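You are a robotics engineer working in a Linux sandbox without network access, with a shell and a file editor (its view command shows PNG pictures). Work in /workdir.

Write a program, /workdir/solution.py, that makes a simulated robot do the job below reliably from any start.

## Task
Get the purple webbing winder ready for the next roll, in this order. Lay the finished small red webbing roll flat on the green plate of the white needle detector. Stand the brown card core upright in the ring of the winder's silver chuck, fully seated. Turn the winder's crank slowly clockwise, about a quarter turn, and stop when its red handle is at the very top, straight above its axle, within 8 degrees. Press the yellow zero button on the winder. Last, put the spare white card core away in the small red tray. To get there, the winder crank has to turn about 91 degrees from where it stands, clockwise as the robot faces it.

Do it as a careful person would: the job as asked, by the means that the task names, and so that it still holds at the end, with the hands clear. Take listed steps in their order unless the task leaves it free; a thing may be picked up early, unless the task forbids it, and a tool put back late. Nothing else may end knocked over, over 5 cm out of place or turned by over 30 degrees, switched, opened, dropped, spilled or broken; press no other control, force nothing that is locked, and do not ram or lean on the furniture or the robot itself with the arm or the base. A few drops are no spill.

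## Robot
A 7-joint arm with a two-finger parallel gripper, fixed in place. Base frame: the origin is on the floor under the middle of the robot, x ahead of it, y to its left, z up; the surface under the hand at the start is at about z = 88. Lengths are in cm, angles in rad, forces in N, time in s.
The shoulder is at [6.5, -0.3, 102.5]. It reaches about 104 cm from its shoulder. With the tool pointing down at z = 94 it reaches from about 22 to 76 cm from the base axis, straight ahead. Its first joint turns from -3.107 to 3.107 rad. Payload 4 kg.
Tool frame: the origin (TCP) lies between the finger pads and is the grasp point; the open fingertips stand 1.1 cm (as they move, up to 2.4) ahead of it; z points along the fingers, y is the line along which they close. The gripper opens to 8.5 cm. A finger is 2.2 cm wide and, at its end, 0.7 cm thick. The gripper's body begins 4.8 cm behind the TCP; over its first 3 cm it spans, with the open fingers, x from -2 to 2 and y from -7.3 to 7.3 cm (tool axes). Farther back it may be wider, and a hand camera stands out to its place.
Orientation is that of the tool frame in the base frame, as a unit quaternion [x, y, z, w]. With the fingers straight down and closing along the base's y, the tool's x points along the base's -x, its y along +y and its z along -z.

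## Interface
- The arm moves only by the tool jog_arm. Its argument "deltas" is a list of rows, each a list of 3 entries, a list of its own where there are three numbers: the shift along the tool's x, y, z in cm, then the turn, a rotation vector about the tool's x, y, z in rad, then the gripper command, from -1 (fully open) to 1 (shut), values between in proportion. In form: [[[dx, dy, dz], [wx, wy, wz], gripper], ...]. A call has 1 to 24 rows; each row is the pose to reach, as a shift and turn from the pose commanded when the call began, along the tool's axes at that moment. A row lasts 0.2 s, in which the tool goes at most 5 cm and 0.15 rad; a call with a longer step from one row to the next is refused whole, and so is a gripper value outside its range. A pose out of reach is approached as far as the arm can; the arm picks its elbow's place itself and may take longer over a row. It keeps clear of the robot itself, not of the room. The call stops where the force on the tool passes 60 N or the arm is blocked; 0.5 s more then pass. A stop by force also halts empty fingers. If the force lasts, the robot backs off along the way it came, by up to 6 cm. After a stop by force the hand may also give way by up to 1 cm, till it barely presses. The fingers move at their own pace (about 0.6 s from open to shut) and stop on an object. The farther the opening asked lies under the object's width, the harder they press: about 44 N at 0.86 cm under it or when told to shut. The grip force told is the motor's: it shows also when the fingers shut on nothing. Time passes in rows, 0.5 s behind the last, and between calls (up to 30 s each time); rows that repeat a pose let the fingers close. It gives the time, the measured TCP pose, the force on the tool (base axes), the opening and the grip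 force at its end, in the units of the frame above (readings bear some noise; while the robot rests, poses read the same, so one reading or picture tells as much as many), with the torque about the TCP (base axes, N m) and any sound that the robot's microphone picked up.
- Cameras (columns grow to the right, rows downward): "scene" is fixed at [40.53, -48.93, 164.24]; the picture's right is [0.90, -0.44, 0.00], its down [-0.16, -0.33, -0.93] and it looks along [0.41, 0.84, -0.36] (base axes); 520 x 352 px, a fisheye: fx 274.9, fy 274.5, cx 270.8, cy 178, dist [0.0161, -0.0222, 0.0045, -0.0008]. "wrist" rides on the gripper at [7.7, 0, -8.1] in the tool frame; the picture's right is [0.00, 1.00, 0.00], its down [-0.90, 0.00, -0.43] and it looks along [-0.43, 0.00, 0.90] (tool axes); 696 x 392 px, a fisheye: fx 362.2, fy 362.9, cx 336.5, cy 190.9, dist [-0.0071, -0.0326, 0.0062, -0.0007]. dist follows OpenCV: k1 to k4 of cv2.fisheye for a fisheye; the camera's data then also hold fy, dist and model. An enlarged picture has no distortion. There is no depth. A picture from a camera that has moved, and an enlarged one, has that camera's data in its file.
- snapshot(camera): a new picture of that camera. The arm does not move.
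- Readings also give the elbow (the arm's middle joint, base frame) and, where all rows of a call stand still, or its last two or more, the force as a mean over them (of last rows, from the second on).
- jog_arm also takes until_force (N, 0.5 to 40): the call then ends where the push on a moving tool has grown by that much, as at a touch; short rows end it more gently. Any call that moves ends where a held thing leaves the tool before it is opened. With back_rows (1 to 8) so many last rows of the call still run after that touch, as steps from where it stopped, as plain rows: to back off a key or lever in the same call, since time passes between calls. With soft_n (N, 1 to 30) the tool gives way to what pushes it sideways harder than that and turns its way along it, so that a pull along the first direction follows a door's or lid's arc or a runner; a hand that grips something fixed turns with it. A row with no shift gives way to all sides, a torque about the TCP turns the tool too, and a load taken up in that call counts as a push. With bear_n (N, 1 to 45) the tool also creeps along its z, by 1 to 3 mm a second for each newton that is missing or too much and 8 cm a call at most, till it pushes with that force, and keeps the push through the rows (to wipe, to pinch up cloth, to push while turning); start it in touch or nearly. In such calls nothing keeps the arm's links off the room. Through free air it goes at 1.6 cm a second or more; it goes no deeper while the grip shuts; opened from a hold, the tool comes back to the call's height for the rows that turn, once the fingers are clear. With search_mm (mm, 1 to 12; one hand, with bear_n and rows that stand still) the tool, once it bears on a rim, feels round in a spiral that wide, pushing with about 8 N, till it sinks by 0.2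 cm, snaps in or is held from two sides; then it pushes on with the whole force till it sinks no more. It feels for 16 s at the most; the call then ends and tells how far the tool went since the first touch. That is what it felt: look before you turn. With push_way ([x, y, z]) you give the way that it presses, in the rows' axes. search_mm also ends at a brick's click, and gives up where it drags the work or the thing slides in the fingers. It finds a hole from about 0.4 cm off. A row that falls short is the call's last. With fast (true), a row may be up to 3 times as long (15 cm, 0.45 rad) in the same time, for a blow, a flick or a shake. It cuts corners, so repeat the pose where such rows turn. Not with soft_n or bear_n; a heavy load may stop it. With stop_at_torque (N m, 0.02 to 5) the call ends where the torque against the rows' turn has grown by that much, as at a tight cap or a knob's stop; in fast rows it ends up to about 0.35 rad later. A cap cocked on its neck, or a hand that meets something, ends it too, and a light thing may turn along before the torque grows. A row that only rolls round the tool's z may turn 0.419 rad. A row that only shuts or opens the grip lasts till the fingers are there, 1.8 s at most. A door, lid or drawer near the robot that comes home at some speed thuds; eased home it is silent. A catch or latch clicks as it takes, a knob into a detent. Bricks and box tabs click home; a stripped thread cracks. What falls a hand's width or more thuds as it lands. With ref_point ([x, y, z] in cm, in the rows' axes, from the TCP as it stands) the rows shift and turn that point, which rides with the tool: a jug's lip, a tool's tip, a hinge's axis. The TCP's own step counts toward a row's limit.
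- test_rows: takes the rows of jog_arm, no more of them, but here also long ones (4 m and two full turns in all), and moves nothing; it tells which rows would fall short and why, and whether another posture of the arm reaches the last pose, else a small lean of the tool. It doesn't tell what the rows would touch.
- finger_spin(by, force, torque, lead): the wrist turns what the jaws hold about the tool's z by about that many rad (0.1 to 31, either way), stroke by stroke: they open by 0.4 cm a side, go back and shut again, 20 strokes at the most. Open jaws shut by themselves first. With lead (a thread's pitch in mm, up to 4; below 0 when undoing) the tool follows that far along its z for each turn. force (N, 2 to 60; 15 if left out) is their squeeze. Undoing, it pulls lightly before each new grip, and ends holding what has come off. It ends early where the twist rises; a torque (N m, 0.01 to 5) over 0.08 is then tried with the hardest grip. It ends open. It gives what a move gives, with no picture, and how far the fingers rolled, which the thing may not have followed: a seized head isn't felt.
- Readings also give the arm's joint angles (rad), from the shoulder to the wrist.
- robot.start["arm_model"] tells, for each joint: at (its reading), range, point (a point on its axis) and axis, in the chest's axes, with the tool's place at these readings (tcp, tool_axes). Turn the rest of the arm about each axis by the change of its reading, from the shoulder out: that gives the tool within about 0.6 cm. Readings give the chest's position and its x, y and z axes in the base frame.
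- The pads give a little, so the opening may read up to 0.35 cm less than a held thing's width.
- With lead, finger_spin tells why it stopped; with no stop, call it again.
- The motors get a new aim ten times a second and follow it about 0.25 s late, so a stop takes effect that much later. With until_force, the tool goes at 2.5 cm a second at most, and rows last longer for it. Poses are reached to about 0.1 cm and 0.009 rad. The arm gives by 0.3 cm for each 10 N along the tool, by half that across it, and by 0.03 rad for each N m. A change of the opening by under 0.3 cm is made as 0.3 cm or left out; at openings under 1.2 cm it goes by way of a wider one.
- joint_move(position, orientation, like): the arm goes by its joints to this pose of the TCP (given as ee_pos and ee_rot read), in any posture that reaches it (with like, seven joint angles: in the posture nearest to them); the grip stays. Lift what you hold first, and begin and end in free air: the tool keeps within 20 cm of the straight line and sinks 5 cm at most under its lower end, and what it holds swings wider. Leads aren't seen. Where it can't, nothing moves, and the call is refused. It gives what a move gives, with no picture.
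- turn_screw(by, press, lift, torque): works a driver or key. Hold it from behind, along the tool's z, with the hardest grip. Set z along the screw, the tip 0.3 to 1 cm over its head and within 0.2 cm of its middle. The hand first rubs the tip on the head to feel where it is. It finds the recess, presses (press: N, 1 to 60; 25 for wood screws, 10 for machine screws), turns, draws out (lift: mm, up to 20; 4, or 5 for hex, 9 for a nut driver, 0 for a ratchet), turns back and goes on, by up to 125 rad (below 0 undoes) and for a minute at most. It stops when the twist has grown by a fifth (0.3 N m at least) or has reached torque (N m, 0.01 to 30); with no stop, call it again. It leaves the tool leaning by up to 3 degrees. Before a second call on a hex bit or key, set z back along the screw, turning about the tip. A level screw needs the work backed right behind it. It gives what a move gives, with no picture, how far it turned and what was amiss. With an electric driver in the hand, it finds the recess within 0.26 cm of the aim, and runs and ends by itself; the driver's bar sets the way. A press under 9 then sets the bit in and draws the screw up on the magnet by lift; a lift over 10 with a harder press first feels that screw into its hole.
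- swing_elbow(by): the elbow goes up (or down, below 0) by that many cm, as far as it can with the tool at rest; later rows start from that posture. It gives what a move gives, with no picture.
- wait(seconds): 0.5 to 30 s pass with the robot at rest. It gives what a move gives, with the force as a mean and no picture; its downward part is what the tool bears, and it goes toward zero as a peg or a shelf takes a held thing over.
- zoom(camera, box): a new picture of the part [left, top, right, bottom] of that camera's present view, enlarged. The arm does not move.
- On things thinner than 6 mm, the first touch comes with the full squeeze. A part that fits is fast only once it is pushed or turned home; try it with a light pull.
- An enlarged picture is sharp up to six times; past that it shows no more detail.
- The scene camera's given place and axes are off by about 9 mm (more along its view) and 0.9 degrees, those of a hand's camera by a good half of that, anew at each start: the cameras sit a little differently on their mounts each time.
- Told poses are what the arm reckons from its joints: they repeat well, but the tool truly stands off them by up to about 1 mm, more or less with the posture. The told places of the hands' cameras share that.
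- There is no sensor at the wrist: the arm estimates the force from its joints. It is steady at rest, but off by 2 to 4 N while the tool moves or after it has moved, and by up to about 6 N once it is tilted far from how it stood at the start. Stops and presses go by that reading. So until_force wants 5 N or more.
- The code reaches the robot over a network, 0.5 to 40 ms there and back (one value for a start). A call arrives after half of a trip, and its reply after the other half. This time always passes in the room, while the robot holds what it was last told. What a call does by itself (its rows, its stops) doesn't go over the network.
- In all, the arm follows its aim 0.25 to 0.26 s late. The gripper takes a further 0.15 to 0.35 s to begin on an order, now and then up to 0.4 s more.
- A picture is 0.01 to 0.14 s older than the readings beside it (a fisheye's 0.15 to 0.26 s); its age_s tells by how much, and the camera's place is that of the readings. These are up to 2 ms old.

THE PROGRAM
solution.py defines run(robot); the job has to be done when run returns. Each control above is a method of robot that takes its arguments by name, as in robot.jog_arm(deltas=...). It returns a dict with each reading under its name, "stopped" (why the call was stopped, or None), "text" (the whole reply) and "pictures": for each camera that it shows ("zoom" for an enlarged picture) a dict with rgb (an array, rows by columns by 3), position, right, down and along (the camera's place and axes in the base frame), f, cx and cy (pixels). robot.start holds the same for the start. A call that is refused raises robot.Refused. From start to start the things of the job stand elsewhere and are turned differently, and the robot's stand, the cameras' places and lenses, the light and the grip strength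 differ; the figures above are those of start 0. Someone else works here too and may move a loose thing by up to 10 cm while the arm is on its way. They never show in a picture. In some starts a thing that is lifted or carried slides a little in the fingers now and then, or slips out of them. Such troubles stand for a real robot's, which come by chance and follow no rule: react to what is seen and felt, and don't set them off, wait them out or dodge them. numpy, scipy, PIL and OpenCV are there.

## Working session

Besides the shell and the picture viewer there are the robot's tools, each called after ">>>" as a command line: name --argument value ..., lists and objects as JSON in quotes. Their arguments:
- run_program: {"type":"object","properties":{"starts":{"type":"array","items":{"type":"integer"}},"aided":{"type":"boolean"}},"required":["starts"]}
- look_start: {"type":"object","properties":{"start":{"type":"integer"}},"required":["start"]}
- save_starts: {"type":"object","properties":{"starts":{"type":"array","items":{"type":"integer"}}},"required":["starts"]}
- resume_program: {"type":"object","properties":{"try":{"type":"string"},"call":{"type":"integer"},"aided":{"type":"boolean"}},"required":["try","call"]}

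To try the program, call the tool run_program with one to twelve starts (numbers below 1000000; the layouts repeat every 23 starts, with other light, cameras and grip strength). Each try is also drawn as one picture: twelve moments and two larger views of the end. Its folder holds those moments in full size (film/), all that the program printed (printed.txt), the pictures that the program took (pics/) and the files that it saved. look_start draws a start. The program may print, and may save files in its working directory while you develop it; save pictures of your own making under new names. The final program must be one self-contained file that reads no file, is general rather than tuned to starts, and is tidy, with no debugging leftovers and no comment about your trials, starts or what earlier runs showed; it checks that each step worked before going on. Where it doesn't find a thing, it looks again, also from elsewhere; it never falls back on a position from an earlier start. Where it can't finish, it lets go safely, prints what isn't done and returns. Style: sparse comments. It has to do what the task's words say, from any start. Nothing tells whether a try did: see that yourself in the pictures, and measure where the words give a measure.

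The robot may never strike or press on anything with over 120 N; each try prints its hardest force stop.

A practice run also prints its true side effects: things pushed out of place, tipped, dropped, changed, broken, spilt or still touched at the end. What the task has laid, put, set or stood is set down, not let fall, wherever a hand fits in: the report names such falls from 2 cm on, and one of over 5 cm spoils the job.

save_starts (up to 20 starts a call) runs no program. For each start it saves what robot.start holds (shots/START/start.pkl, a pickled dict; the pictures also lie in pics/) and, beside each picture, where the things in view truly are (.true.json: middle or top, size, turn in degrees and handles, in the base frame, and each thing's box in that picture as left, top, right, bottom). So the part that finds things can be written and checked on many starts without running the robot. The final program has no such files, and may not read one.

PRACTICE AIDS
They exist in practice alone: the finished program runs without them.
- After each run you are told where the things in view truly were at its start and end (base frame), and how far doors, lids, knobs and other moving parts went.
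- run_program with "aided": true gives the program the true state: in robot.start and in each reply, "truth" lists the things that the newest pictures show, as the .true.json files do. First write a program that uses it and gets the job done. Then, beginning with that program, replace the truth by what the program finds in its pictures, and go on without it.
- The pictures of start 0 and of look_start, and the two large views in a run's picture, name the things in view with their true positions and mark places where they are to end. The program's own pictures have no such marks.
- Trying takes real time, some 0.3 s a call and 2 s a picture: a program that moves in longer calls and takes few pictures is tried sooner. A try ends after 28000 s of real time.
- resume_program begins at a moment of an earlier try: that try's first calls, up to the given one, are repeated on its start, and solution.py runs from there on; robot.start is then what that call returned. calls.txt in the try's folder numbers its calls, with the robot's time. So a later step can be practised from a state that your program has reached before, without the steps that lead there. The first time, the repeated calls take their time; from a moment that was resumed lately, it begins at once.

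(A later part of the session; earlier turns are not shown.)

```bash
cd /workdir; sed -n 1,330p src/40_job.py
```

```text
Grip = namedtuple("Grip", "pose opening squeeze width merit")
Hold = namedtuple("Hold", "name lie grip")
HOME = Pose(np.array([40, 10, BENCH + 46]), hand(0, 28))


def in_tool(pose, lie):
    return Lie((lie.centre - pose.pos) @ pose.axes, lie.axis @ pose.axes)


def in_base(pose, lie):
    return Lie(pose.carry(lie.centre), pose.axes @ lie.axis)


def backed(pose, by):
    return pose.shifted(-by * pose.axes[:, 2])


def line(first, last, step):
    n = int(np.linalg.norm(last.pos - first.pos) / step) + 1
    return [Pose(pos, last.axes) for pos in np.linspace(first.pos, last.pos, n + 1)[1:]]


def wall_grips(tube, lie):
    """Grips with one finger in a tube's hole: they can be firm without crushing it."""
    top = lie.axis * np.copysign(1, lie.axis[2])
    bite, wall = min(2.7, tube.height - 0.5), tube.outer - tube.inner
    for tilt, yaw in product((0, 12, 24), range(0, 360, 15)):
        axes = upright_to(top) @ hand(yaw, tilt)
        middle = lie.centre + (tube.height - bite) / 2 * top - (tip_reach(wall) - bite / 2) * axes[:, 2]
        for side in (-1, 1):
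            pose = Pose(middle + side * (tube.inner + wall / 2) * axes[:, 1], axes)
            yield Grip(pose, wall + 2.3, 0.0, wall, -0.01 * tilt)


def girth_grips(tube, lie):
    """Light grips across a tube on its side, slanted so that the hand can stand it up."""
    width = 2 * tube.outer
    for top in (lie.axis, -lie.axis):
        frame = turn("z", direction(top)) @ turn("y", np.degrees(np.arccos(top[2])))
        for tilt, spin, back in product((35, 45, 55, 65, 80, 95), (0, 20, -20), (0.4, 1.1)):
            for axes in (frame @ hand(spin, tilt), frame @ hand(spin + 180, -tilt)):
                yield Grip(backed(Pose(lie.centre + 0.8 * top, axes), back), width + 1.9, width - 0.3, width,
                           -0.005 * (abs(tilt - 45) + abs(spin)) - 0.3 * back)


def end_grips(tube, lie):
    """Light grips on both ends of a tube that lies against something."""
    for side, tilt in product((90, -90), (0, 20, -20, 40, -40)):
        axes = hand(direction(lie.axis) + side, tilt)
        yield Grip(backed(Pose(lie.centre, axes), 1.6), tube.height + 1.9, tube.height - 0.3, tube.height,
                   -0.4 - 0.005 * abs(tilt))


def grips(tube, lie):
    if slant(lie.axis) < 55:
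        yield from wall_grips(tube, lie)
    if slant(lie.axis) > 35 and tube == CORE:
        yield from girth_grips(tube, lie)
    if slant(lie.axis) > 80 and tube == CORE:
        yield from end_grips(tube, lie)


class Scout:
    """Moves the hand about and keeps track of where things are."""

    def __init__(self, robot):
        self.arm = Arm(robot)
        self.mount = np.zeros(6)
        self.room = self.winder = self.plate = self.tray = self.wood = self.crank = self.hold = None
        self.lies, self.views, self.unsure, self.fallen = {}, [], set(), set()

    def balls(self):
        if not self.hold:
            return hand_balls(self.arm.opening)
        return np.vstack([hand_balls(self.hold.grip.width), tube_balls(TUBES[self.hold.name], self.hold.lie)])

    def route(self, goal, balls):
        """Rows up, across and down, at the least height that keeps well off everything, or None."""
        arm, start = self.arm, self.arm.pose
        ends = self.room.clearance(balls, [start, goal]) - 0.2
        for margin, z in product((1.0, 0.2), np.arange(max(start.pos[2], goal.pos[2]), BENCH + 55, 2)):
            first, last = (arm.within_reach(Pose(at_height(pose.pos, z), pose.axes)) for pose in (start, goal))
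            up, across, down = arm.between(start, first), arm.between(first, last), arm.between(last, goal)
            if (arm.reaches(up[1:] + across + down) and self.room.clearance(balls, across) > margin + 1.3
                    and self.room.clearance(balls, arm.between(start, first, 1) + arm.between(last, goal, 1))
                    > min(margin, ends)):
                return up + up[-1:] + across + across[-1:] + down
        return None

    def travel(self, goal):
        arm = self.arm
        rows = arm.posture(goal) and (self.route(goal, self.balls()) if self.room else arm.between(arm.pose, goal))
        if not rows:
            raise NoWay("there is no clear way for the hand")
        arrived = arm.follow(rows)
        self.check_hold()
        if not arrived:
            raise (NoWay if "out of reach" in arm.now["text"] else Mishap)("the hand was stopped on its way")
        arm.raise_elbow()

    def check_hold(self):
        if self.hold and not self.arm.holds(self.hold.grip.width):
            name, lie = self.hold.name, in_base(self.arm.pose, self.hold.lie)
            self.hold = None
            self.lies[name] = Lie(at_height(lie.centre, BENCH + 10), UP)
            self.unsure.add(name)
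            self.fallen.add(name)
            raise Mishap(f"the {name} slipped out of the fingers")

    def look(self):
        view = self.arm.look(self.mount)
        self.check_hold()
        if self.hold:
            tube, lie = TUBES[self.hold.name], in_base(view.tool, self.hold.lie)
            if tube == CORE:
                fit = measure_tube([view], tube, lie)
                if fit.good(0.3, 0.75) and not alike(fit.x, lie, 0.3, 3):
                    lie = fit.x
                    self.hold = self.hold._replace(lie=in_tool(view.tool, lie))
            view.hide(cylinder(tube, lie), 0.5)
        if self.room:
            self.room.note(view)
        self.views = self.views[-24:] + [view]
        return view

    def look_at(self, target, distance, yaw=0, tilt=28):
        for farther in (0, 3, 6, 10):
            pose = self.arm.viewpoint(target, distance + farther, yaw, tilt)
            if not self.room or self.room.clearance(self.balls(), [pose]) > 2.5:
                self.travel(pose)
                return self.look()
        raise NoWay("there is no room to look from")

    def beside(self, target):
        """Stations that look past the target, to its left, to its right and short of it."""
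        bearing = self.arm.bearing(target)
        points = [target + 10 * heading(bearing + way) for way in (98, -98, 180)]
        return [(point, 26, bearing - self.arm.bearing(point)) for point in points]

    def tour(self, stations):
        for station in stations:
            try:
                yield self.look_at(*station)
            except NoWay:
                continue

    def search(self, what, finder, near=None, recent=0, aslant=False):
        """The finder's result in one of the recent views, else in new ones: near the place, then all over."""
        stations = [] if near is None or aslant else [(near, 27)]
        if near is not None:
            stations += self.beside(near) + [(near, 27, yaw, 45) for yaw in (-60, 60)]
        stations += [(at_height(self.arm.shoulder + reach * heading(bearing), BENCH), distance, yaw, tilt)
                     for reach, distance, yaw, tilt in ((45, 42, 0, 28), (62, 42, 0, 48), (42, 36, -70, 25),
                                                        (56, 36, 70, 25))
                     for bearing in (60, 30, 0, -30)]
        for view in chain(self.views[::-1][:recent], self.tour(stations)):
            found = finder(view)
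            if found is not None:
                return found
        raise Failed(f"the {what} was not found")

    def survey(self):
        arm = self.arm
        arm.move(arm.pose.shifted(max(0, BENCH + 34 - arm.pose.pos[2]) * UP))
        arm.swing(HOME)
        self.look()

        def roll_on_chuck(view):
            return find_roll(view, BENCH + RING_TOP + ROLL.height / 2)

        chuck = at_height(self.search(RED, roll_on_chuck, recent=1).centre, BENCH)
        front = chuck - 10 * heading(arm.bearing(chuck)) + 10 * heading(arm.bearing(chuck) + 110)
        for turned in (0, 25, -25):
            for station in ((front, 42, 70 + turned, 18), (chuck + 12 * UP, 34, turned - 10, 50),
                            (front, 42, turned - 80, 18)):
                self.look_at(*station)
            self.mount, sound = calibrate(self.views[-7:], front)
            if sound:
                break
        else:
            raise Failed("the camera could not be calibrated")
        for view in self.views:
            view.remount(self.mount)
        self.wood = np.median(np.concatenate(
            [tint(view.smooth[colour_mask(view.rgb, "brown") & view.clear]) for view in self.views]), 0)

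        roll = self.search(RED, roll_on_chuck, chuck + 15 * UP, recent=4)
        chuck = at_height(roll.centre, BENCH)
        button = self.search("zero button", lambda view: find_button(view, chuck),
                             chuck + BUTTON_TOP * UP + 8 * heading(arm.bearing(chuck)), recent=4)
        crank_views = self.views[-3:]
        middle, yaw, _ = self.search("green plate", find_plate, recent=99)
        self.look_at(middle - 12 * heading(yaw), 40, 0, 42)
        self.plate = self.search("green plate", find_plate, recent=99)

        self.room = Room(chuck, self.wood)
        for view in self.views:
            self.room.note(view)
        self.room.solids["robot"] = [rod_solid(arm.shoulder - 10 * UP, UP, 7.5, 40)]
        self.room.put("detector", detector_solids(*self.plate))
        self.note_winder(chuck, button)
        self.remember(RED, roll)
        self.measure_crank(crank_views)
        self.locate_tray(recent=99)
        for name in (BROWN, WHITE):
            self.remember(name, self.search(name, lambda view: self.spot(name, view, BENCH + CORE.height / 2),
                                            recent=99))

    def note_winder(self, chuck, button):
        self.winder = Winder(chuck, button)
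        self.room.put("winder", self.winder.solids())

    def note_crank(self, angle):
        self.crank = angle
        handle, *rest = self.winder.crank_solids(angle)
        self.room.put("handle", [handle])
        self.room.put(CRANK, rest)

    def remember(self, name, lie):
        self.lies[name] = lie
        self.room.put(name, [rod_solid(*lie, TUBES[name].outer, TUBES[name].height)])

    def spot(self, name, view, z):
        """Where the roll or a core stands upright in this view with its middle at the height z, or None."""
        if name == RED:
            return find_roll(view, z)
        for kind, lie in find_cores(view, z, self.wood):
            if (kind == name and (self.room.gap(circle(lie.centre, 4.5)) > 0).mean() > 0.25
                    and self.room.distance(lie.centre, [name, "clutter"]) > 1):
                return lie
        return None

    def suspects(self, name, view):
        """The lies in which the roll or a core seems to show in one view, the likeliest first."""
        tube, tried = TUBES[name], []

        def likely(lie):
            return (self.winder.inland(lie.centre) > -1 and self.room.distance(lie.centre, [name, "clutter"]) > 0.3
                    and self.room.distance(lie.centre, [name]) < tube.outer + 1.5
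                    and (name == RED or core_kind(view, lie, self.wood) == name))

        def guesses():
            yield 0.6, [self.lies[name]]
            if name != RED:
                yield 0.75, [lie for _, lie in find_cores(view, BENCH + CORE.height / 2, self.wood)]
            yield 0.75, roll_guesses(view) if name == RED else core_guesses(view)

        for least, batch in guesses():
            fits = [measure_tube([view], tube, guess) for guess in batch if likely(guess)]
            for fit in sorted(fits, key=lambda fit: -fit.met):
                if fit.good(0.5, least) and likely(fit.x) and not any(alike(fit.x, lie, 1, 25) for lie in tried):
                    tried.append(fit.x)
                    yield fit.x

    def confirm(self, name, view, rough):
        """The lie near the rough one that fits both this view and a new one from aside, or None."""
        sight, expected = unit(rough.centre - view.pos), self.lies[name]
        starts = [Lie(rough.centre + deeper * sight, rough.axis) for deeper in (0, 1.5, -1.5)]
        starts += [expected] if alike(rough, expected, 3, 40) else []
        for other in islice(self.tour(sorted(self.beside(rough.centre), key=lambda station: -station[0] @ sight)), 2):
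            fit = max((measure_tube([view, other], TUBES[name], start) for start in starts), key=lambda fit: fit.met)
            if (fit.good(0.6, 0.68 if alike(fit.x, expected, 0.7, 6) else 0.78)
                    and unit(fit.x.centre - other.pos) @ sight < np.cos(np.radians(14))):
                return fit.x if slant(fit.x.axis) > 3 else Lie(fit.x.centre, UP)
        return None

    def examine(self, name):
        """Find the roll or a core, however it lies."""
        def finder(view):
            found = (self.confirm(name, view, rough) for rough in islice(self.suspects(name, view), 2))
            return next(filter(None, found), None)

        self.remember(name, self.search(name, finder, self.lies[name].centre, aslant=True))

    def locate_tray(self, recent=0):
        self.tray = self.search(TRAY, find_tray, self.tray and self.tray[0] + TRAY_SIZE[2] * UP, recent)
        self.room.put(TRAY, tray_solids(*self.tray))

    def measure_crank(self, views=()):
        target = self.winder.point([HANDLE_X, 0, AXLE_HEIGHT + 3])
        stations = [(target + side * self.winder.axes[:, 1], 27, yaw, tilt)
                    for yaw, tilt in ((-self.arm.bearing(target), 25), (50, 35), (-60, 35)) for side in (10, -10)]
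        fresh, views = self.tour(stations), list(views)
        while len(views) < 2 or (angle := find_handle(views, self.winder)) is None:
            views = views[-1:] + [next(fresh, None)]
            if views[-1] is None:
                raise Failed("the crank's handle was not found")
        self.note_crank(angle)

    def doubt_surroundings(self):
        places = {TRAY: self.tray[0], **{name: lie.centre for name, lie in self.lies.items()}}
        self.unsure |= {CRANK, *(name for name, place in places.items() if apart(place, self.arm.pose.pos) < 15)}

    def take_stock(self):
        """Look again at whatever may have moved; what has fallen comes first."""
        if self.arm.twisted():
            self.travel(HOME)
            self.arm.swing(HOME)
        for name in sorted((RED, WHITE, TRAY, BROWN, CRANK), key=lambda name: name in self.room.solids):
            if name in self.unsure:
                {TRAY: self.locate_tray, CRANK: self.measure_crank}.get(name, partial(self.examine, name))()
                self.unsure.remove(name)


class Carrier(Scout):
    """Takes the roll and the cores and sets them down."""

    OVERHEAD = {RED: 2.5, BROWN: RING_TOP - PLATTER_TOP + 1.8, WHITE: TRAY_SIZE[2] + 2}

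    def placings(self, name, held, opening, spots):
        """Poses that give a thing, held so, the lie of one of the spots, the best first."""
        level = upright_to(hand(0, 0) @ held.axis * -np.copysign(1, held.axis[2])).T @ hand(0, 0)
        hand_only, thing = hand_balls(opening), tube_balls(TUBES[name], held)
        options = []
        for (rank, spot), yaw in product(enumerate(spots), range(-180, 180, 15)):
            axes = upright_to(spot.axis) @ turn("z", yaw) @ level
            pose = Pose(spot.centre - axes @ held.centre, axes)
            over = pose.shifted(self.OVERHEAD[name] * UP)
            if self.arm.reaches([pose, over, backed(pose, 4)]):
                gap = min(self.room.clearance(hand_only, [pose, backed(pose, 2), backed(pose, 4), over], [name]),
                          self.room.clearance(thing, [over], [name]))
                if gap > 0.1:
                    options.append((min(gap, 1.2) - 0.05 * rank - 0.001 * abs(self.arm.polar(pose)[3]), pose))
        return [pose for _, pose in sorted(options, key=lambda option: -option[0])]

    def way_out(self, name, grip, held):
        """The gap and the rows of the clearest way to lift a thing free, straight up or after a shift aside."""
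        tube, but = TUBES[name], [name, "bench"]
```

```bash
cd /workdir; sed -n 331,620p src/40_job.py
```

```text
        thing = tube_balls(tube, held)
        balls = np.vstack([hand_balls(grip.width), thing])
        overlap = max(0, 0.3 - self.room.clearance(thing, [grip.pose], but))
        raised, options = grip.pose.shifted(1.2 * UP), []
        for aside in [np.zeros(3), *circle(0, 2, n=8), *circle(0, 4.5, n=12), *circle(0, 7, n=12)]:
            rows = line(raised, raised.shifted(aside), 0.8)
            rows += line(rows[-1], self.arm.within_reach(rows[-1].shifted(tube.height * UP)), 0.8)
            if self.arm.reaches(rows):
                onward = line(rows[-1], rows[-1].shifted(10 * UP), 1.5)
                gap = self.room.clearance(balls, rows + onward, but) + overlap
                options.append((min(gap, 1.0) - 0.03 * np.linalg.norm(aside), [raised] + rows))
                if gap > 1:
                    break
        return max(options, key=lambda option: option[0], default=(-1, None))

    def plan_grip(self, name, spots):
        """The grip and way out that leave the most room and let the thing be set down on one of the spots."""
        lie, ranked = self.lies[name], []
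        for grip in grips(TUBES[name], lie):
            way_in = [backed(grip.pose, by) for by in (0, 1.2, 2.5, 4.5, HOVER)]
            if self.arm.reaches([way_in[0], way_in[-1], grip.pose.shifted(1.2 * UP)]):
                balls = hand_balls(grip.opening)
                gap = min(self.room.clearance(balls, way_in, [name, "bench"]),
                          2 * self.room.clearance(balls, way_in[:1], [name]))
                if gap > 0:
                    ranked.append((min(gap, 1.2) + grip.merit - 0.001 * abs(self.arm.polar(grip.pose)[3]), grip))
        best, placeable = (-9, None, None), {}
        for merit, grip in sorted(ranked, key=lambda option: -option[0]):
            if merit <= best[0] + 0.25:
                break
            held = in_tool(grip.pose, lie)
            kind = tuple(np.round(np.r_[held], 1))
            if kind not in placeable:
                placeable[kind] = bool(self.placings(name, held, grip.opening, spots))
            if placeable[kind]:
                room_out, rows = self.way_out(name, grip, held)
                if (room_out > 0 and merit + room_out - 1 > best[0]
                        and self.route(backed(grip.pose, HOVER), hand_balls(grip.opening))):
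                    best = (merit + room_out - 1, grip, rows)
        if best[1] is None:
            raise NoWay(f"there is no room to take the {name}")
        return best[1:]

    def approach(self, name, spots):
        """Bring the open fingers over a thing that is seen to be still there; returns the grip and way out."""
        for attempt in range(5):
            lie = self.lies[name]
            grip, way_out = self.plan_grip(name, spots)
            self.arm.opening = grip.opening
            self.travel(backed(grip.pose, HOVER))
            seen = self.spot(name, self.look(), lie.centre[2]) if slant(lie.axis) < 3 else lie
            if seen is None and attempt == 0:
                self.examine(name)
                continue
            self.remember(name, seen or lie)
            shift = self.lies[name].centre - lie.centre
            if np.linalg.norm(shift) < 0.6:
                return grip._replace(pose=grip.pose.shifted(shift)), [row.shifted(shift) for row in way_out]
        raise Mishap(f"the {name} does not stay in its place")

    def take(self, name, spots):
        arm = self.arm
        grip, way_out = self.approach(name, spots)
        arm.move(backed(grip.pose, HOVER - 2))
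        if arm.follow(line(arm.pose, grip.pose, 0.4), until_force=8):
            arm.grip(grip.squeeze)
        if not arm.holds(grip.width):
            arm.grip(grip.opening)
            arm.move(backed(grip.pose, HOVER), 1.5)
            raise Mishap(f"the fingers missed the {name}")
        self.hold = Hold(name, in_tool(grip.pose, self.lies[name]), grip)
        self.fallen.discard(name)
        del self.room.solids[name]
        lifted = arm.follow(way_out)
        self.check_hold()
        if not lifted:
            raise Mishap(f"the {name} caught on something")

    def bring(self, spots):
        """Carry the held thing over one of the spots; returns the pose that sets it down there."""
        name, held, grip = self.hold
        for pose in self.placings(name, held, grip.opening, spots)[:6]:
            try:
                self.travel(pose.shifted(self.OVERHEAD[name] * UP))
                return pose
            except NoWay:
                continue
        raise NoWay(f"there is no room to set the {name} down")

    def lower(self, pose):
        """Lower the held thing till it touches; returns by how much the hand is then above the pose."""
        arm, near = self.arm, pose.shifted(1.6 * UP)
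        arm.move(Pose(at_height(pose.pos, arm.pose.pos[2]), pose.axes))
        arm.follow(line(arm.pose, near, 0.45) + line(near, pose.shifted(-1.2 * UP), 0.2), until_force=7)
        self.check_hold()
        return arm.pose.pos[2] - pose.pos[2]

    def release(self):
        (name, held, grip), arm = self.hold, self.arm
        arm.grip(grip.opening)
        self.hold = None
        self.remember(name, in_base(arm.pose, held))
        self.unsure.add(name)
        # slowly at first, so that a thing that clings to a finger slides off
        arm.follow([backed(arm.pose, by) for by in (*np.linspace(0.15, 1.8, 12), 2.8, 4)])

    def set_down(self, spots, in_tray=False):
        """Set the held thing on one of spots(), once a look shows it and its place as planned."""
        name, arm = self.hold.name, self.arm
        for attempt in range(5):
            planned, held = spots(), self.hold.lie
            pose = self.bring(planned)
            view = self.look()
            if in_tray and (attempt == 0 or find_tray(view)):
                self.locate_tray(recent=1)
            shift = spots()[0].centre - planned[0].centre
            if (held is self.hold.lie and np.linalg.norm(shift) < 0.6
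                    and np.linalg.norm(arm.pose.pos - pose.pos) < self.OVERHEAD[name] + 0.5):
                break
        else:
            raise Mishap(f"the {name} or its place keeps moving")
        pose = pose.shifted(shift)
        if self.lower(pose) > (2 if name == RED else 0.65):
            arm.move(Pose(at_height(arm.pose.pos, pose.pos[2] + self.OVERHEAD[name]), pose.axes), 1.5)
            raise Mishap(f"the {name} met something on its way down")
        self.release()

    def spare_spots(self, name, lying=False):
        """Free places on the bench near a thing, for it to stand or to lie crosswise to the arm."""
        tube, centre = TUBES[name], self.lies[name].centre
        grid = level_grid(at_height(centre, BENCH + (tube.outer if lying else tube.height / 2)), 30, 5).reshape(-1, 3)
        room = np.minimum(self.room.distance(grid, [name, "bench"]), self.winder.inland(grid)) - tube.outer
        merits = np.minimum(room, 9) - 0.1 * np.linalg.norm(grid - centre, axis=1)
        return [Lie(grid[i], heading(self.arm.bearing(grid[i]) + side) if lying else UP)
                for i in np.argsort(-merits)[:6] if room[i] > 3 for side in ((90, -90) if lying else (0,))]

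    def put(self, name, spots, in_tray=False):
        """Take a thing to one of spots(); one that cannot go straight there is moved to where it can."""
        for places in (spots, partial(self.spare_spots, name), partial(self.spare_spots, name, name != RED)):
            try:
                if not self.hold:
                    self.take(name, places())
                return self.set_down(places, in_tray and places is spots)
            except NoWay:
                continue
        self.fallen.discard(name)
        raise NoWay(f"there is no room to move the {name}")

    def let_go(self):
        """Set down whatever is held, on the bench or else right below, and lift the hand clear."""
        arm = self.arm
        with suppress(Failed):
            if self.hold:
                self.set_down(partial(self.spare_spots, self.hold.name))
        with suppress(Failed):
            if self.hold:
                arm.move(Pose(at_height(arm.pose.pos, BENCH), arm.pose.axes), 0.45, until_force=7)
                self.release()
            arm.move(arm.within_reach(Pose(at_height(arm.pose.pos, max(arm.pose.pos[2], BENCH + 28)), arm.pose.axes)))


class Job(Carrier):
    def __init__(self, robot):
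        super().__init__(robot)
        self.zeroed = False
        self.steps = [("laying the red roll on the green plate", self.roll_is_laid, self.lay_roll),
                      ("seating the brown core in the chuck", self.core_is_seated, self.seat_core),
                      ("turning the crank's handle to the top", self.crank_is_up, self.turn_crank),
                      ("pressing the zero button", lambda: self.zeroed, self.press_zero),
                      ("putting the white core in the red tray", self.core_is_stowed, self.stow_core)]
        self.open_steps = self.steps

    def roll_is_laid(self):
        (middle, yaw, size), (centre, axis) = self.plate, self.lies[RED]
        local = (centre - middle) @ turn("z", yaw)
        return (RED not in self.fallen and slant(axis) < 7 and abs(local[2] - ROLL.height / 2) < 0.6
                and all(abs(local[:2]) < size / 2 - ROLL.outer))

    def lay_roll(self):
        middle, yaw, size = self.plate
        self.put(RED, lambda: [Lie(middle + ROLL.height / 2 * UP - nearer * heading(yaw), UP)
                               for nearer in (2, 4, 6, 0) if nearer + ROLL.outer + 1 < size[0] / 2])

    def core_is_seated(self):
        (centre, axis), seat = self.lies[BROWN], self.winder.seat
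        return (BROWN not in self.fallen and slant(axis) < 9 and apart(centre, seat) < 0.9
                and abs(centre[2] - seat[2]) < 0.5)

    def seat_core(self):
        winder = self.winder
        if self.hold or apart(self.lies[BROWN].centre, winder.seat) > PLATTER_RADIUS + CORE.height:
            chuck = self.search("chuck", lambda view: find_chuck(view, winder.chuck), winder.seat - 2 * UP)
            self.note_winder(chuck, winder.button)
        self.unsure.add(CRANK)
        self.put(BROWN, lambda: [Lie(self.winder.seat, UP)])

    def crank_is_up(self):
        return abs(self.crank - 90) < (5.5 if self.zeroed else 4.3)

    def plan_stroke(self, stroke):
        """Rows to the handle, then along its arc; the hand rolls with it so that the pads need not slide."""
        winder, options = self.winder, []
        steps = np.linspace(0, stroke, int(abs(stroke) / 1.95) + 2)
        for lean, tilt, x in product((0, 12, -12, 24, -24), (15, 25, 5), (-12.8, -14.2, -15.6)):
            arc = [backed(Pose(winder.handle(self.crank + turned, x),
                               winder.axes @ turn("x", lean + turned - stroke / 2) @ hand(0, tilt)), 0.3)
                   for turned in steps]
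            way_in, way_out = ([backed(pose, by) for by in np.linspace(8, 0, 6)] for pose in (arc[0], arc[-1]))
            if self.arm.reaches(arc[::6] + way_in[:1] + way_out[:1]):
                gap = min(self.room.clearance(hand_balls(4.5), way_in, ["handle"]),
                          self.room.clearance(hand_balls(4.5), arc[::6] + way_out, ["handle", CRANK]))
                if gap > 0:
                    options.append((min(gap, 1.0) - 0.005 * (abs(lean) + abs(tilt - 15)), way_in, arc))
        if not options:
            raise NoWay("there is no room to turn the crank")
        return max(options, key=lambda option: option[0])[1:]

    def turn_crank(self):
        arm, stroke = self.arm, float(np.clip(90 + HANDLE_LAG - self.crank, -100, 100))
        way_in, arc = self.plan_stroke(stroke)
        self.zeroed, arm.opening = False, 4.5
        self.unsure.add(CRANK)
        self.travel(way_in[0])
        if arm.follow(way_in[1:] + way_in[-1:]):
            arm.grip(1.6)
        turned = arm.holds(2 * HANDLE.outer) and arm.follow(arc[1:])
        arm.grip(4.5)
        arm.move(backed(arm.pose, 8), 1.6)
        if not turned:
            raise Mishap("the crank was not turned all the way")
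        self.note_crank(self.crank + stroke)

    def press_zero(self):
        arm, winder = self.arm, self.winder
        for tilt in (25, 35, 45, 55):
            axes = hand(arm.bearing(winder.button), tilt)
            touch = Pose(winder.button - axes @ [-1.0, 0, tip_reach(0)], axes)
            if arm.posture(touch.shifted(4 * UP)):
                break
        arm.opening = 0
        self.travel(touch.shifted(3 * UP))
        arm.move(touch.shifted(0.6 * UP))
        arm.follow(line(arm.pose, touch.shifted(-0.9 * UP), 0.15), until_force=11)
        self.zeroed = "click" in arm.now["text"]
        arm.move(touch.shifted(4 * UP), 2)
        if not self.zeroed:
            button = self.search("zero button", lambda view: find_button(view, winder.chuck), winder.button)
            self.note_winder(winder.chuck, button)
            raise Mishap("the zero button did not click")

    def core_is_stowed(self):
        local = (self.lies[WHITE].centre - self.tray[0]) @ turn("z", self.tray[1])
        return WHITE not in self.fallen and local[2] < 4.2 and all(abs(local[:2]) < TRAY_SIZE[:2] / 2 - 2)

    def stow_core(self):
        def spots():
            foot, yaw = self.tray
            return [Lie(foot + (TRAY_WALL + CORE.height / 2) * UP + aside * heading(yaw), UP)
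                    for aside in (0, 1.5, -1.5)]

        self.unsure |= {RED, BROWN, TRAY, CRANK}
        self.put(WHITE, spots, in_tray=True)

    def work(self):
        """Do the first step that is not seen to be done, until none is left."""
        self.survey()
        for _ in range(20):
            try:
                if not self.hold:
                    self.take_stock()
                    self.open_steps = [step for step in self.steps if not step[1]()]
                if not self.open_steps:
                    return
                self.open_steps[0][2]()
            except Mishap as mishap:
                print(f"Trying again: {mishap}.")
                self.doubt_surroundings()
        raise Failed("too many tries went wrong")


def run(robot):
    job = Job(robot)
    try:
        job.work()
    except Exception as failure:
        job.let_go()
        print(f"Gave up: {failure}. Not done: {'; '.join(step[0] for step in job.open_steps) or 'the last check'}.")
```

```bash
cd /workdir; ls runs/032_start60418 runs/032_start60418/film; ls runs/032_start60418/pics | head -100 | tr '\n' ' '; head -120 runs/032_start60418/calls.txt | cut -c1-200
```

```text
runs/032_start60418:
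calls.txt
film
film.png
pics
printed.txt
solution.py

runs/032_start60418/film:
00_0s.png
01_62s.png
02_118s.png
03_220s.png
04_348s.png
05_539s.png
06_795s.png
07_988s.png
08_1220s.png
09_1588s.png
10_1958s.png
11_2310s.png
000_scene.json 000_scene.png 000_wrist.json 000_wrist.png 005_wrist.json 005_wrist.png 009_wrist.json 009_wrist.png 012_wrist.json 012_wrist.png 016_wrist.json 016_wrist.png 020_wrist.json 020_wrist.png 024_wrist.json 024_wrist.png 033_wrist.json 033_wrist.png 042_wrist.json 042_wrist.png 045_wrist.json 045_wrist.png 050_wrist.json 050_wrist.png 054_wrist.json 054_wrist.png 058_wrist.json 058_wrist.png 062_wrist.json 062_wrist.png 066_wrist.json 066_wrist.png 070_wrist.json 070_wrist.png 075_wrist.json 075_wrist.png 079_wrist.json 079_wrist.png 084_wrist.json 084_wrist.png 089_wrist.json 089_wrist.png 094_wrist.json 094_wrist.png 097_wrist.json 097_wrist.png 1000_wrist.json 1000_wrist.png 1003_wrist.json 1003_wrist.png 1006_wrist.json 1006_wrist.png 1016_wrist.json 1016_wrist.png 101_wrist.json 101_wrist.png 1020_wrist.json 1020_wrist.png 1023_wrist.json 1023_wrist.png 1026_wrist.json 1026_wrist.png 1030_wrist.json 1030_wrist.png 1033_wrist.json 1033_wrist.png 1037_wrist.json 1037_wrist.png 1040_wrist.json 1040_wrist.png 1043_wrist.json 1043_wrist.png 1047_wrist.json 1047_wrist.png 104_wrist.json 104_wrist.png 1051_wrist.json 1051_wrist.png 1055_wrist.json 1055_wrist.png 1059_wrist.json 1059_wrist.png 1062_wrist.json 1062_wrist.png 1065_wrist.json 1065_wrist.png 1068_wrist.json 1068_wrist.png 1078_wrist.json 1078_wrist.png 107_wrist.json 107_wrist.png 1081_wrist.json 1081_wrist.png 1085_wrist.json 1085_wrist.png 1088_wrist.json 1088_wrist.png 1091_wrist.json 1091_wrist.png 1 1.2 s jog_arm
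2 9.3 s joint_move
3 10.1 s jog_arm
4 10.1 s snapshot
5 14.3 s jog_arm
6 15.0 s jog_arm
7 15.0 s snapshot
8 19.1 s jog_arm
9 19.9 s jog_arm
10 19.9 s snapshot
11 23.6 s jog_arm
12 24.3 s jog_arm
13 24.3 s snapshot
14 32.3 s jog_arm
15 33.0 s jog_arm
16 33.0 s snapshot
17 42.2 s jog_arm
18 42.9 s jog_arm
19 42.9 s snapshot
20 43.7 s jog_arm
21 46.7 s jog_arm
22 48.7 s jog_arm
23 50.8 s jog_arm
24 56.5 s jog_arm
25 57.2 s jog_arm
26 57.2 s snapshot
27 58.0 s jog_arm
28 61.5 s jog_arm
29 62.8 s jog_arm
30 66.2 s jog_arm
31 69.3 s jog_arm
32 70.0 s jog_arm
33 70.0 s snapshot
34 72.9 s jog_arm
35 73.6 s jog_arm
36 73.6 s snapshot
37 79.6 s jog_arm
38 80.3 s jog_arm
39 81.0 s jog_arm
40 81.0 s snapshot
41 86.4 s jog_arm
42 87.1 s jog_arm
43 87.1 s snapshot
44 91.7 s jog_arm
45 92.4 s jog_arm
46 92.4 s snapshot
47 96.8 s jog_arm
48 97.5 s jog_arm
49 97.5 s snapshot
50 101.8 s jog_arm
51 102.6 s jog_arm
52 102.6 s snapshot
53 109.9 s jog_arm
54 110.7 s jog_arm
55 110.7 s snapshot
56 117.7 s jog_arm
57 119.6 s swing_elbow
58 120.3 s jog_arm
59 120.3 s snapshot
60 123.6 s jog_arm
61 124.3 s jog_arm
62 124.3 s snapshot
63 129.3 s jog_arm
64 131.4 s swing_elbow
65 132.1 s jog_arm
66 132.1 s snapshot
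67 138.7 s jog_arm
68 139.6 s jog_arm
69 140.3 s jog_arm
70 140.3 s snapshot
71 147.7 s jog_arm
72 148.8 s jog_arm
73 149.6 s jog_arm
74 149.6 s snapshot
75 152.1 s jog_arm
76 152.8 s jog_arm
77 152.8 s snapshot
78 155.4 s jog_arm
79 156.1 s jog_arm
80 156.1 s snapshot
81 158.8 s jog_arm
82 159.5 s jog_arm
83 159.5 s snapshot
84 163.0 s jog_arm
85 163.7 s jog_arm
86 163.7 s snapshot
87 170.7 s jog_arm
88 171.4 s jog_arm
89 171.4 s snapshot
90 174.4 s jog_arm
91 175.2 s jog_arm
92 175.2 s snapshot
93 178.2 s jog_arm
94 178.9 s jog_arm
95 178.9 s snapshot
96 182.2 s jog_arm
97 182.9 s jog_arm
98 182.9 s snapshot
99 188.6 s jog_arm
100 189.3 s jog_arm
101 189.3 s snapshot
102 194.6 s jog_arm
103 195.3 s jog_arm
104 195.3 s snapshot
105 199.0 s jog_arm
106 199.7 s jog_arm
107 199.7 s snapshot
108 202.5 s jog_arm
109 203.2 s jog_arm
110 203.2 s snapshot
111 206.5 s jog_arm
112 207.2 s jog_arm
113 207.2 s snapshot
114 213.4 s jog_arm
115 214.1 s jog_arm
116 214.2 s snapshot
117 219.6 s jog_arm
118 220.3 s jog_arm
119 220.3 s snapshot
120 223.4 s jog_arm
```

View /workdir/runs/032_start60418/film.png

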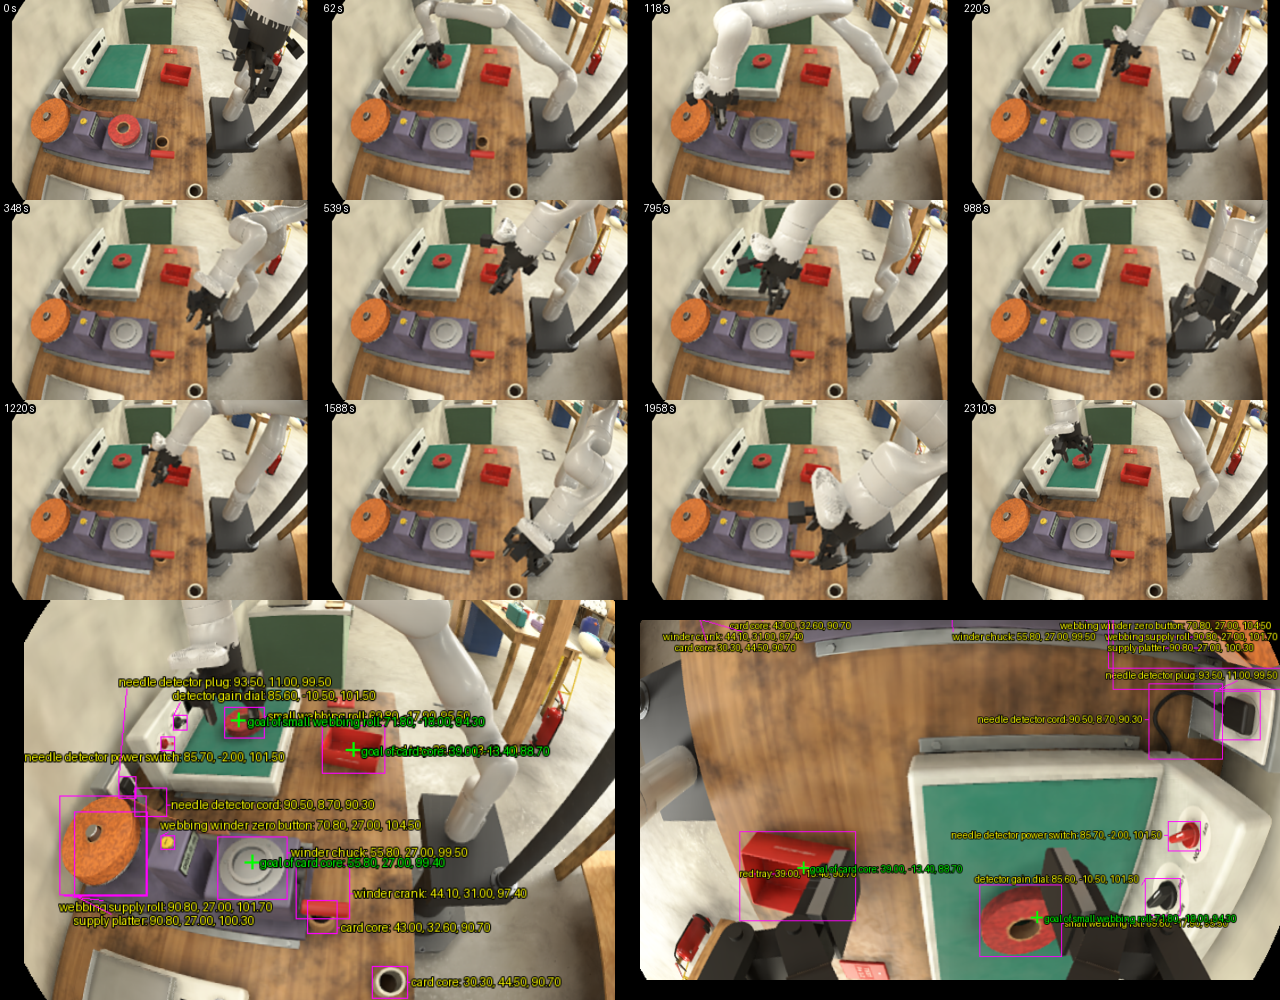

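```bash
cd /workdir; cat dev/rec.py; cat dev/main3.py; cat build.sh; cat /tmp/mk.py; cat /tmp/v.py; cat dev/mock.py; cat runs/032_start84067/printed.txt
```

```text
import pickle as _pk
class Rec:
    """dev: records snapshots with the last reading"""
    def __init__(s, robot):
        s._r=robot; s.start=robot.start; s.Refused=robot.Refused; s.log=[]; s.last=robot.start; s.tag=''
    def __getattr__(s, name):
        f=getattr(s._r,name)
        def g(**k):
            r=f(**k)
            if name in('snapshot','zoom'): s.log.append((s.tag,s.last,r))
            elif 'ee_pos' in r:
                s.last=r
                extra=[x for x in r['text'].split('\n') if x.split(':')[0] not in ('time_s','ee_pos','ee_rot','wrist_force','torque','grip_width','gripper_force','joint angles','elbow','chest position','chest axes',"joints allow a turn about the tool's z of")]
                s.trace.append((name,len(k.get('deltas',[])),{a:b for a,b in k.items() if a!='deltas'},r['time_s'],r['ee_pos'],r['wrist_force'],r['grip_width'],r['joint angles'],extra,len(s.log),[(t['name'][-4:],t['centre'],t.get('tilt')) for t in r.get('truth',[]) if t['name'] in('card core','small webbing roll','red tray')]))
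                s.states.append((r['time_s'],r['ee_pos'],r['ee_rot'],r['grip_width'],r.get('truth',[])))
            return r
        return g
    trace=[]; states=[]
    def save(s):
        _pk.dump(s.log,open('log.pkl','wb'))
        _pk.dump(s.states,open('states.pkl','wb'))
        open('trace.txt','w').write('\n'.join(' '.join(map(str,t)) for t in s.trace))
def T(r,name): return [t for t in r.get('truth',[]) if t['name']==name]
_run=run
_mt=measure_tube
def measure_tube(views,tube,guess):
    f=_mt(views,tube,guess)
    if len(views)>1: _pairs.append((round(f.met/max(f.seen,.01),2),round(f.seen,2)))
    return f
_pairs=[]; _out=[]
_ex=Scout.examine
def examine(s,name):
    n=len(s.arm.robot.log); _pairs.clear(); _ex(s,name); n=len(s.arm.robot.log)-n
    l=s.lies[name]
    if n>2 or slant(l.axis)>3 or name in s.fallen or _pairs[-1][0]<.8: print(' ex',name[0],l.centre,'s%.0f'%slant(l.axis),'v',n,'best',*max(_pairs))
Scout.examine=examine
_mc=Scout.measure_crank
def measure_crank(s,views=()):
    n=len(s.arm.robot.log); _mc(s,views); n=len(s.arm.robot.log)-n; _out.append('%.1f'%s.crank+'*'*(n-2))
Scout.measure_crank=measure_crank
def run(robot):
    np.set_printoptions(precision=1,suppress=True,legacy='1.25')
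    robot=Rec(robot)
    try: _run(robot)
    finally: robot.save(); print(' crank',*_out)
#!/bin/bash
# usage: build.sh [inject-settings]
cd /workdir
if [ -n "$1" ]; then (cat src/*.py dev/rec.py dev/main3.py dev/main4.py; echo "$1") > solution.py; else cat src/*.py dev/rec.py dev/main3.py > solution.py; fi
python -c "import solution"
import sys,glob
src=''.join(open(f).read() for f in sorted(glob.glob('/workdir/src/*.py')))
open('/workdir/solution.py','w').write(src+'''
def run(robot):
    arm=Arm.__new__(Arm); arm.robot=robot; arm.now=robot.start; arm.opening=0; arm.shoulder=np.array([6.5,-.3,102.5])
    def show(tag): print(tag,arm.now['ee_pos'],arm.now['grip_width'],arm.now['wrist_force'],[(t['centre'],t['tilt']) for t in arm.now['truth'] if 'roll' in t['name']])
'''+open(sys.argv[1]).read())
exec(open('/workdir/dev/off.py').read())
run=sys.argv[1]; V=mk(load(run)); print(len(V))
a,b=int(sys.argv[2]),int(sys.argv[3])
ims=[]
for i in range(a,b):
    im=V[i].rgb[:,:,::-1].copy(); cv2.putText(im,str(i%len(V)),(10,30),0,1,(0,255,0),2); ims.append(im)
G=grid(ims,int(sys.argv[4]) if len(sys.argv)>4 else 3)
k=min(1,1600/G.shape[1]); cv2.imwrite('/workdir/v/g.png',cv2.resize(G,None,fx=k,fy=k,interpolation=cv2.INTER_AREA))
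exec(open('/workdir/dev/off.py').read())
sys.path.insert(0,'/workdir/dev'); from layouts import L
import time,traceback,io,contextlib
class Bot:
    class Refused(Exception): pass
    def __init__(s,n):
        s.start=pickle.load(open(f'/workdir/shots/{n}/start.pkl','rb')); s.now=dict(s.start); s.rows=0; s.calls=0; s.bad=0; s.width=None; s.held=None
    def reply(s,p,R,w,text=''):
        s.now={'ee_pos':list(p),'ee_rot':list(Rot.from_matrix(R).as_quat()),'grip_width':w,'stopped':None,'text':text,'gripper_force':10 if s.width else 0,'joint angles':[0]*7,'elbow':[0,0,200]}; s.calls+=1; return s.now
    def joint_move(s,position,orientation,like): return s.reply(position,Rot.from_quat(orientation).as_matrix(),s.now['grip_width'])
    def jog_arm(s,deltas,until_force=None,**k):
        p0=np.array(s.now['ee_pos']); R0=Rot.from_quat(s.now['ee_rot']).as_matrix(); p,R=p0,R0; j=s.job
        assert 1<=len(deltas)<=24
        for d,w,g in deltas:
            p2=p0+R0@d; R2=R0@Rot.from_rotvec(w).as_matrix()
            assert np.linalg.norm(p2-p)<=5 and Rot.from_matrix(R.T@R2).magnitude()<=.15,(np.linalg.norm(p2-p),Rot.from_matrix(R.T@R2).magnitude())
            p,R=p2,R2; s.rows+=1
            if s.calls>2 and not j.arm.posture(Pose(p,R)): s.bad+=1
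            if until_force and j.hold and in_base(Pose(p,R),j.hold.lie).centre[2]<s.floor(j,in_base(Pose(p,R),j.hold.lie).centre)+.1:
                r=s.reply(p,R,s.now['grip_width']); r['stopped']='force'; return r
        w=(1-g)*4.25
        if w<.01 or abs(w-1.6)<.01 or abs(w-4.92)<.01 or abs(w-5.2)<.01:
            if s.width is None:
                s.width=w+.1 if w>4 else 2.6 if w>1 else 3.6 if np.linalg.norm(p-s.T[RED].centre)<5 else .8 if min(np.linalg.norm(p-s.T[k].centre) for k in (BROWN,WHITE))<4 else 0
                if 1<w<4: s.crank=90
            w=s.width
        else:
            if s.width and j.hold: s.T[j.hold.name]=in_base(Pose(p,R),j.hold.lie)
            s.width=None
        return s.reply(p,R,w,'heard: click' if until_force and w==0 else '')
    def floor(s,j,c): return 95.55 if j.hold.name==RED else 102.15 if apart(c,j.winder.seat)<2 else 91.1 if apart(c,j.tray[0])<3 else 90.75
class FV:
    smooth=rgb=np.full((4,4,3),(170,120,70),np.uint8); clear=np.ones((4,4),bool)
    def __init__(s,tool): s.tool=tool; s.pos=tool.carry(CAMERA_PLACE)
    def hide(s,*a): pass
    def remount(s,*a): pass
def setup(n,lay):
    g=globals(); bot=Bot(n); c=at_height(lay['chuck'],88)
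    bot.T={k:Lie(p,UP) for k,p in {RED:c+13.85*UP,BROWN:at_height(lay['cores'][0],90.75),WHITE:at_height(lay['cores'][1],90.75)}.items()}; bot.crank=-1.1
    g['calibrate']=lambda *a:(np.zeros(6),True)
    g['find_roll']=lambda *a:bot.T[RED]
    g['find_button']=lambda *a:c+[15,0,16.9]
    g['find_plate']=lambda *a:(c+[16,-45,6.3],0.,np.array([26.5,38.5]))
    g['find_tray']=lambda *a:(at_height(lay['tray'][0],88),lay['tray'][1])
    g['find_chuck']=lambda *a:c
    g['find_handle']=lambda *a:bot.crank
    g['find_cores']=lambda *a:[(k,bot.T[k]) for k in(BROWN,WHITE)]
    g['measure_tube']=lambda v,t,guess:Fit(guess,1,1) if len(v)==1 else Fit(bot.T[bot.asked],1,1)
    def suspects(job,name,view): bot.asked=name; yield bot.T[name]
    Scout.suspects=suspects
    Arm.look=lambda s,m:FV(s.pose)
    def note(room,view):
        if room.free.any(): return
        q=room.grid-c; x,y=q[...,0],q[...,1]
        room.mark_free((x>-32)&(y>-72)&~((x>-2)&(x<34)&(y>20)&(y<45))&~((abs(x+19)<8.5)&(abs(y-40)<6.5)))
    Room.note=note
    job=Job(bot); bot.job=job; bot.notes=[]
    pg=job.plan_grip
    def plan(name,spots):
        g,rows=pg(name,spots); p=job.arm.polar(g.pose)
        bot.notes.append(f'{name[0]}{"G" if g.squeeze else ""} y{p[3]:.0f} t{p[4]:.0f} l{p[5]:.0f} gap{job.room.clearance(hand_balls(g.opening),[g.pose,backed(g.pose,2)],[name]):.1f} as{apart(rows[-1].pos,g.pose.pos):.1f}'); return g,rows
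    job.plan_grip=plan
    return bot,job
def go(bot,job):
    out=io.StringIO(); t=time.time()
    try:
        with contextlib.redirect_stdout(out): job.work()
        r='ok'
    except Exception as e: r='FAIL '+repr(e)+str([f.name for f in traceback.extract_tb(e.__traceback__)][2:])
    return f"{r} rows {bot.rows} calls {bot.calls} bad {bot.bad} {time.time()-t:.0f}s {' | '.join(bot.notes[:3])} {set(out.getvalue().splitlines()) or ''}"
def nominal(n):
    return f'{n} '+go(*setup(n,L[n]))
if __name__=='__main__':
    from multiprocessing import Pool
    with Pool(2) as p:
        for o in p.imap(nominal,[*map(int,sys.argv[1:])] or range(23)): print(o)
Trying again: the red roll slipped out of the fingers.
Trying again: the white core slipped out of the fingers.
Trying again: the white core slipped out of the fingers.
```

```bash
cd /workdir; cat > /tmp/pv.py <<'E'
import sys,glob,cv2,numpy as np
run=sys.argv[1]; a,b=int(sys.argv[2]),int(sys.argv[3]); cols=int(sys.argv[4]) if len(sys.argv)>4 else 3
fs=sorted(glob.glob(f'/workdir/runs/{run}/pics/*_wrist.png'),key=lambda f:int(f.split('/')[-1].split('_')[0]))
ims=[]
for f in fs[a:b]:
    im=cv2.imread(f); cv2.putText(im,f.split('/')[-1][:-10],(10,30),0,1,(0,255,0),2); ims.append(im)
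while len(ims)%cols: ims.append(ims[0]*0)
G=np.vstack([np.hstack(ims[i:i+cols]) for i in range(0,len(ims),cols)])
k=min(1,1600/G.shape[1]); cv2.imwrite('/workdir/v/g.png',cv2.resize(G,None,fx=k,fy=k,interpolation=cv2.INTER_AREA)); print(len(fs))
E
python /tmp/pv.py 032_start60418 7 19 3; cat dev/off.py; cat dev/layouts.py | cut -c1-220; cat runs/032_start60418/pics/050_wrist.json | head -c 900
```

```text
386
import sys,glob,pickle,os
src=''.join(open(f).read() for f in sorted(glob.glob('/workdir/src/*.py')))
exec(compile(src,'sol','exec'))
def load(run): return pickle.load(open(sorted(glob.glob(f'/workdir/runs/{run}*/log.pkl'),key=len)[0],'rb'))
def mk(log,mount=np.zeros(6)):
    out=[]
    for tag,l,r in log:
        if 'wrist' in r['pictures']:
            v=View(r['pictures']['wrist'],Pose(np.array(l['ee_pos']),Rot.from_quat(l['ee_rot']).as_matrix()),l['grip_width'],mount); v.tag=tag; v.truth=r.get('truth',[]); out.append(v)
    return out
def tr(vs,name):
    d={}
    for v in vs:
        for t in v.truth:
            if t['name']==name: d[tuple(t.get('centre',t.get('top')))]=t
    return list(d.values())
def grid(ims,c):
    h=max(i.shape[0] for i in ims); w=max(i.shape[1] for i in ims)
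    r=(len(ims)+c-1)//c
    G=np.zeros((r*h,c*w,3),np.uint8)
    for k,i in enumerate(ims): G[k//c*h:k//c*h+i.shape[0],k%c*w:k%c*w+i.shape[1]]=i
    return G
np.set_printoptions(precision=2,suppress=True,linewidth=170)

def calibrated(run):
    f=f'/tmp/cal_{run}.pkl'
    V=mk(load(run))
    if not os.path.exists(f):
        c=find_roll(V[0],101.85).centre; pickle.dump(calibrate(V[:4],c+[-15,3,0]),open(f,'wb'))
    m,ok=pickle.load(open(f,'rb'))
    for v in V: v.remount(m)
    return V,m,ok
def draw(v,P,col=(0,255,0),im=None,k=2):
    if im is None: im=cv2.resize(v.rgb[:,:,::-1],None,fx=k,fy=k,interpolation=cv2.INTER_CUBIC)
    for p in v.project(np.reshape(P,(-1,3))): cv2.circle(im,(int(p[0]*k+(k-1)/2+.5),int(p[1]*k+(k-1)/2+.5)),1,col,-1)
    return im
import json,glob,pickle,re,numpy as np
L={}
for s in range(23):
    th=[]
    for f in glob.glob(f'/workdir/shots/{s}/pics/*.true.json'): th+=json.load(open(f))['things']
    d={}
    for t in th:
        k=t['name']; p=t.get('centre',t.get('top'))
        if k=='card core':
            d.setdefault('cores',[]); 
            if p not in d['cores']: d['cores'].append(p)
        elif k=='red tray': d['tray']=(p,t['yaw'])
        elif k=='small webbing roll': d['chuck']=p
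    L[s]=d
if __name__=='__main__':
    for s,d in L.items(): print(s,d)
{"position": [54.92, 26.41, 127.04], "right": [0.4808, -0.8767, -0.0058], "down": [-0.876, -0.4802, -0.0446], "along": [0.0364, 0.0266, -0.999], "f": 362.2, "cx": 336.5, "cy": 190.9, "fy": 362.9, "dist": [-0.0071, -0.0326, 0.0062, -0.0007], "model": "fisheye", "age_s": 0.232}
```

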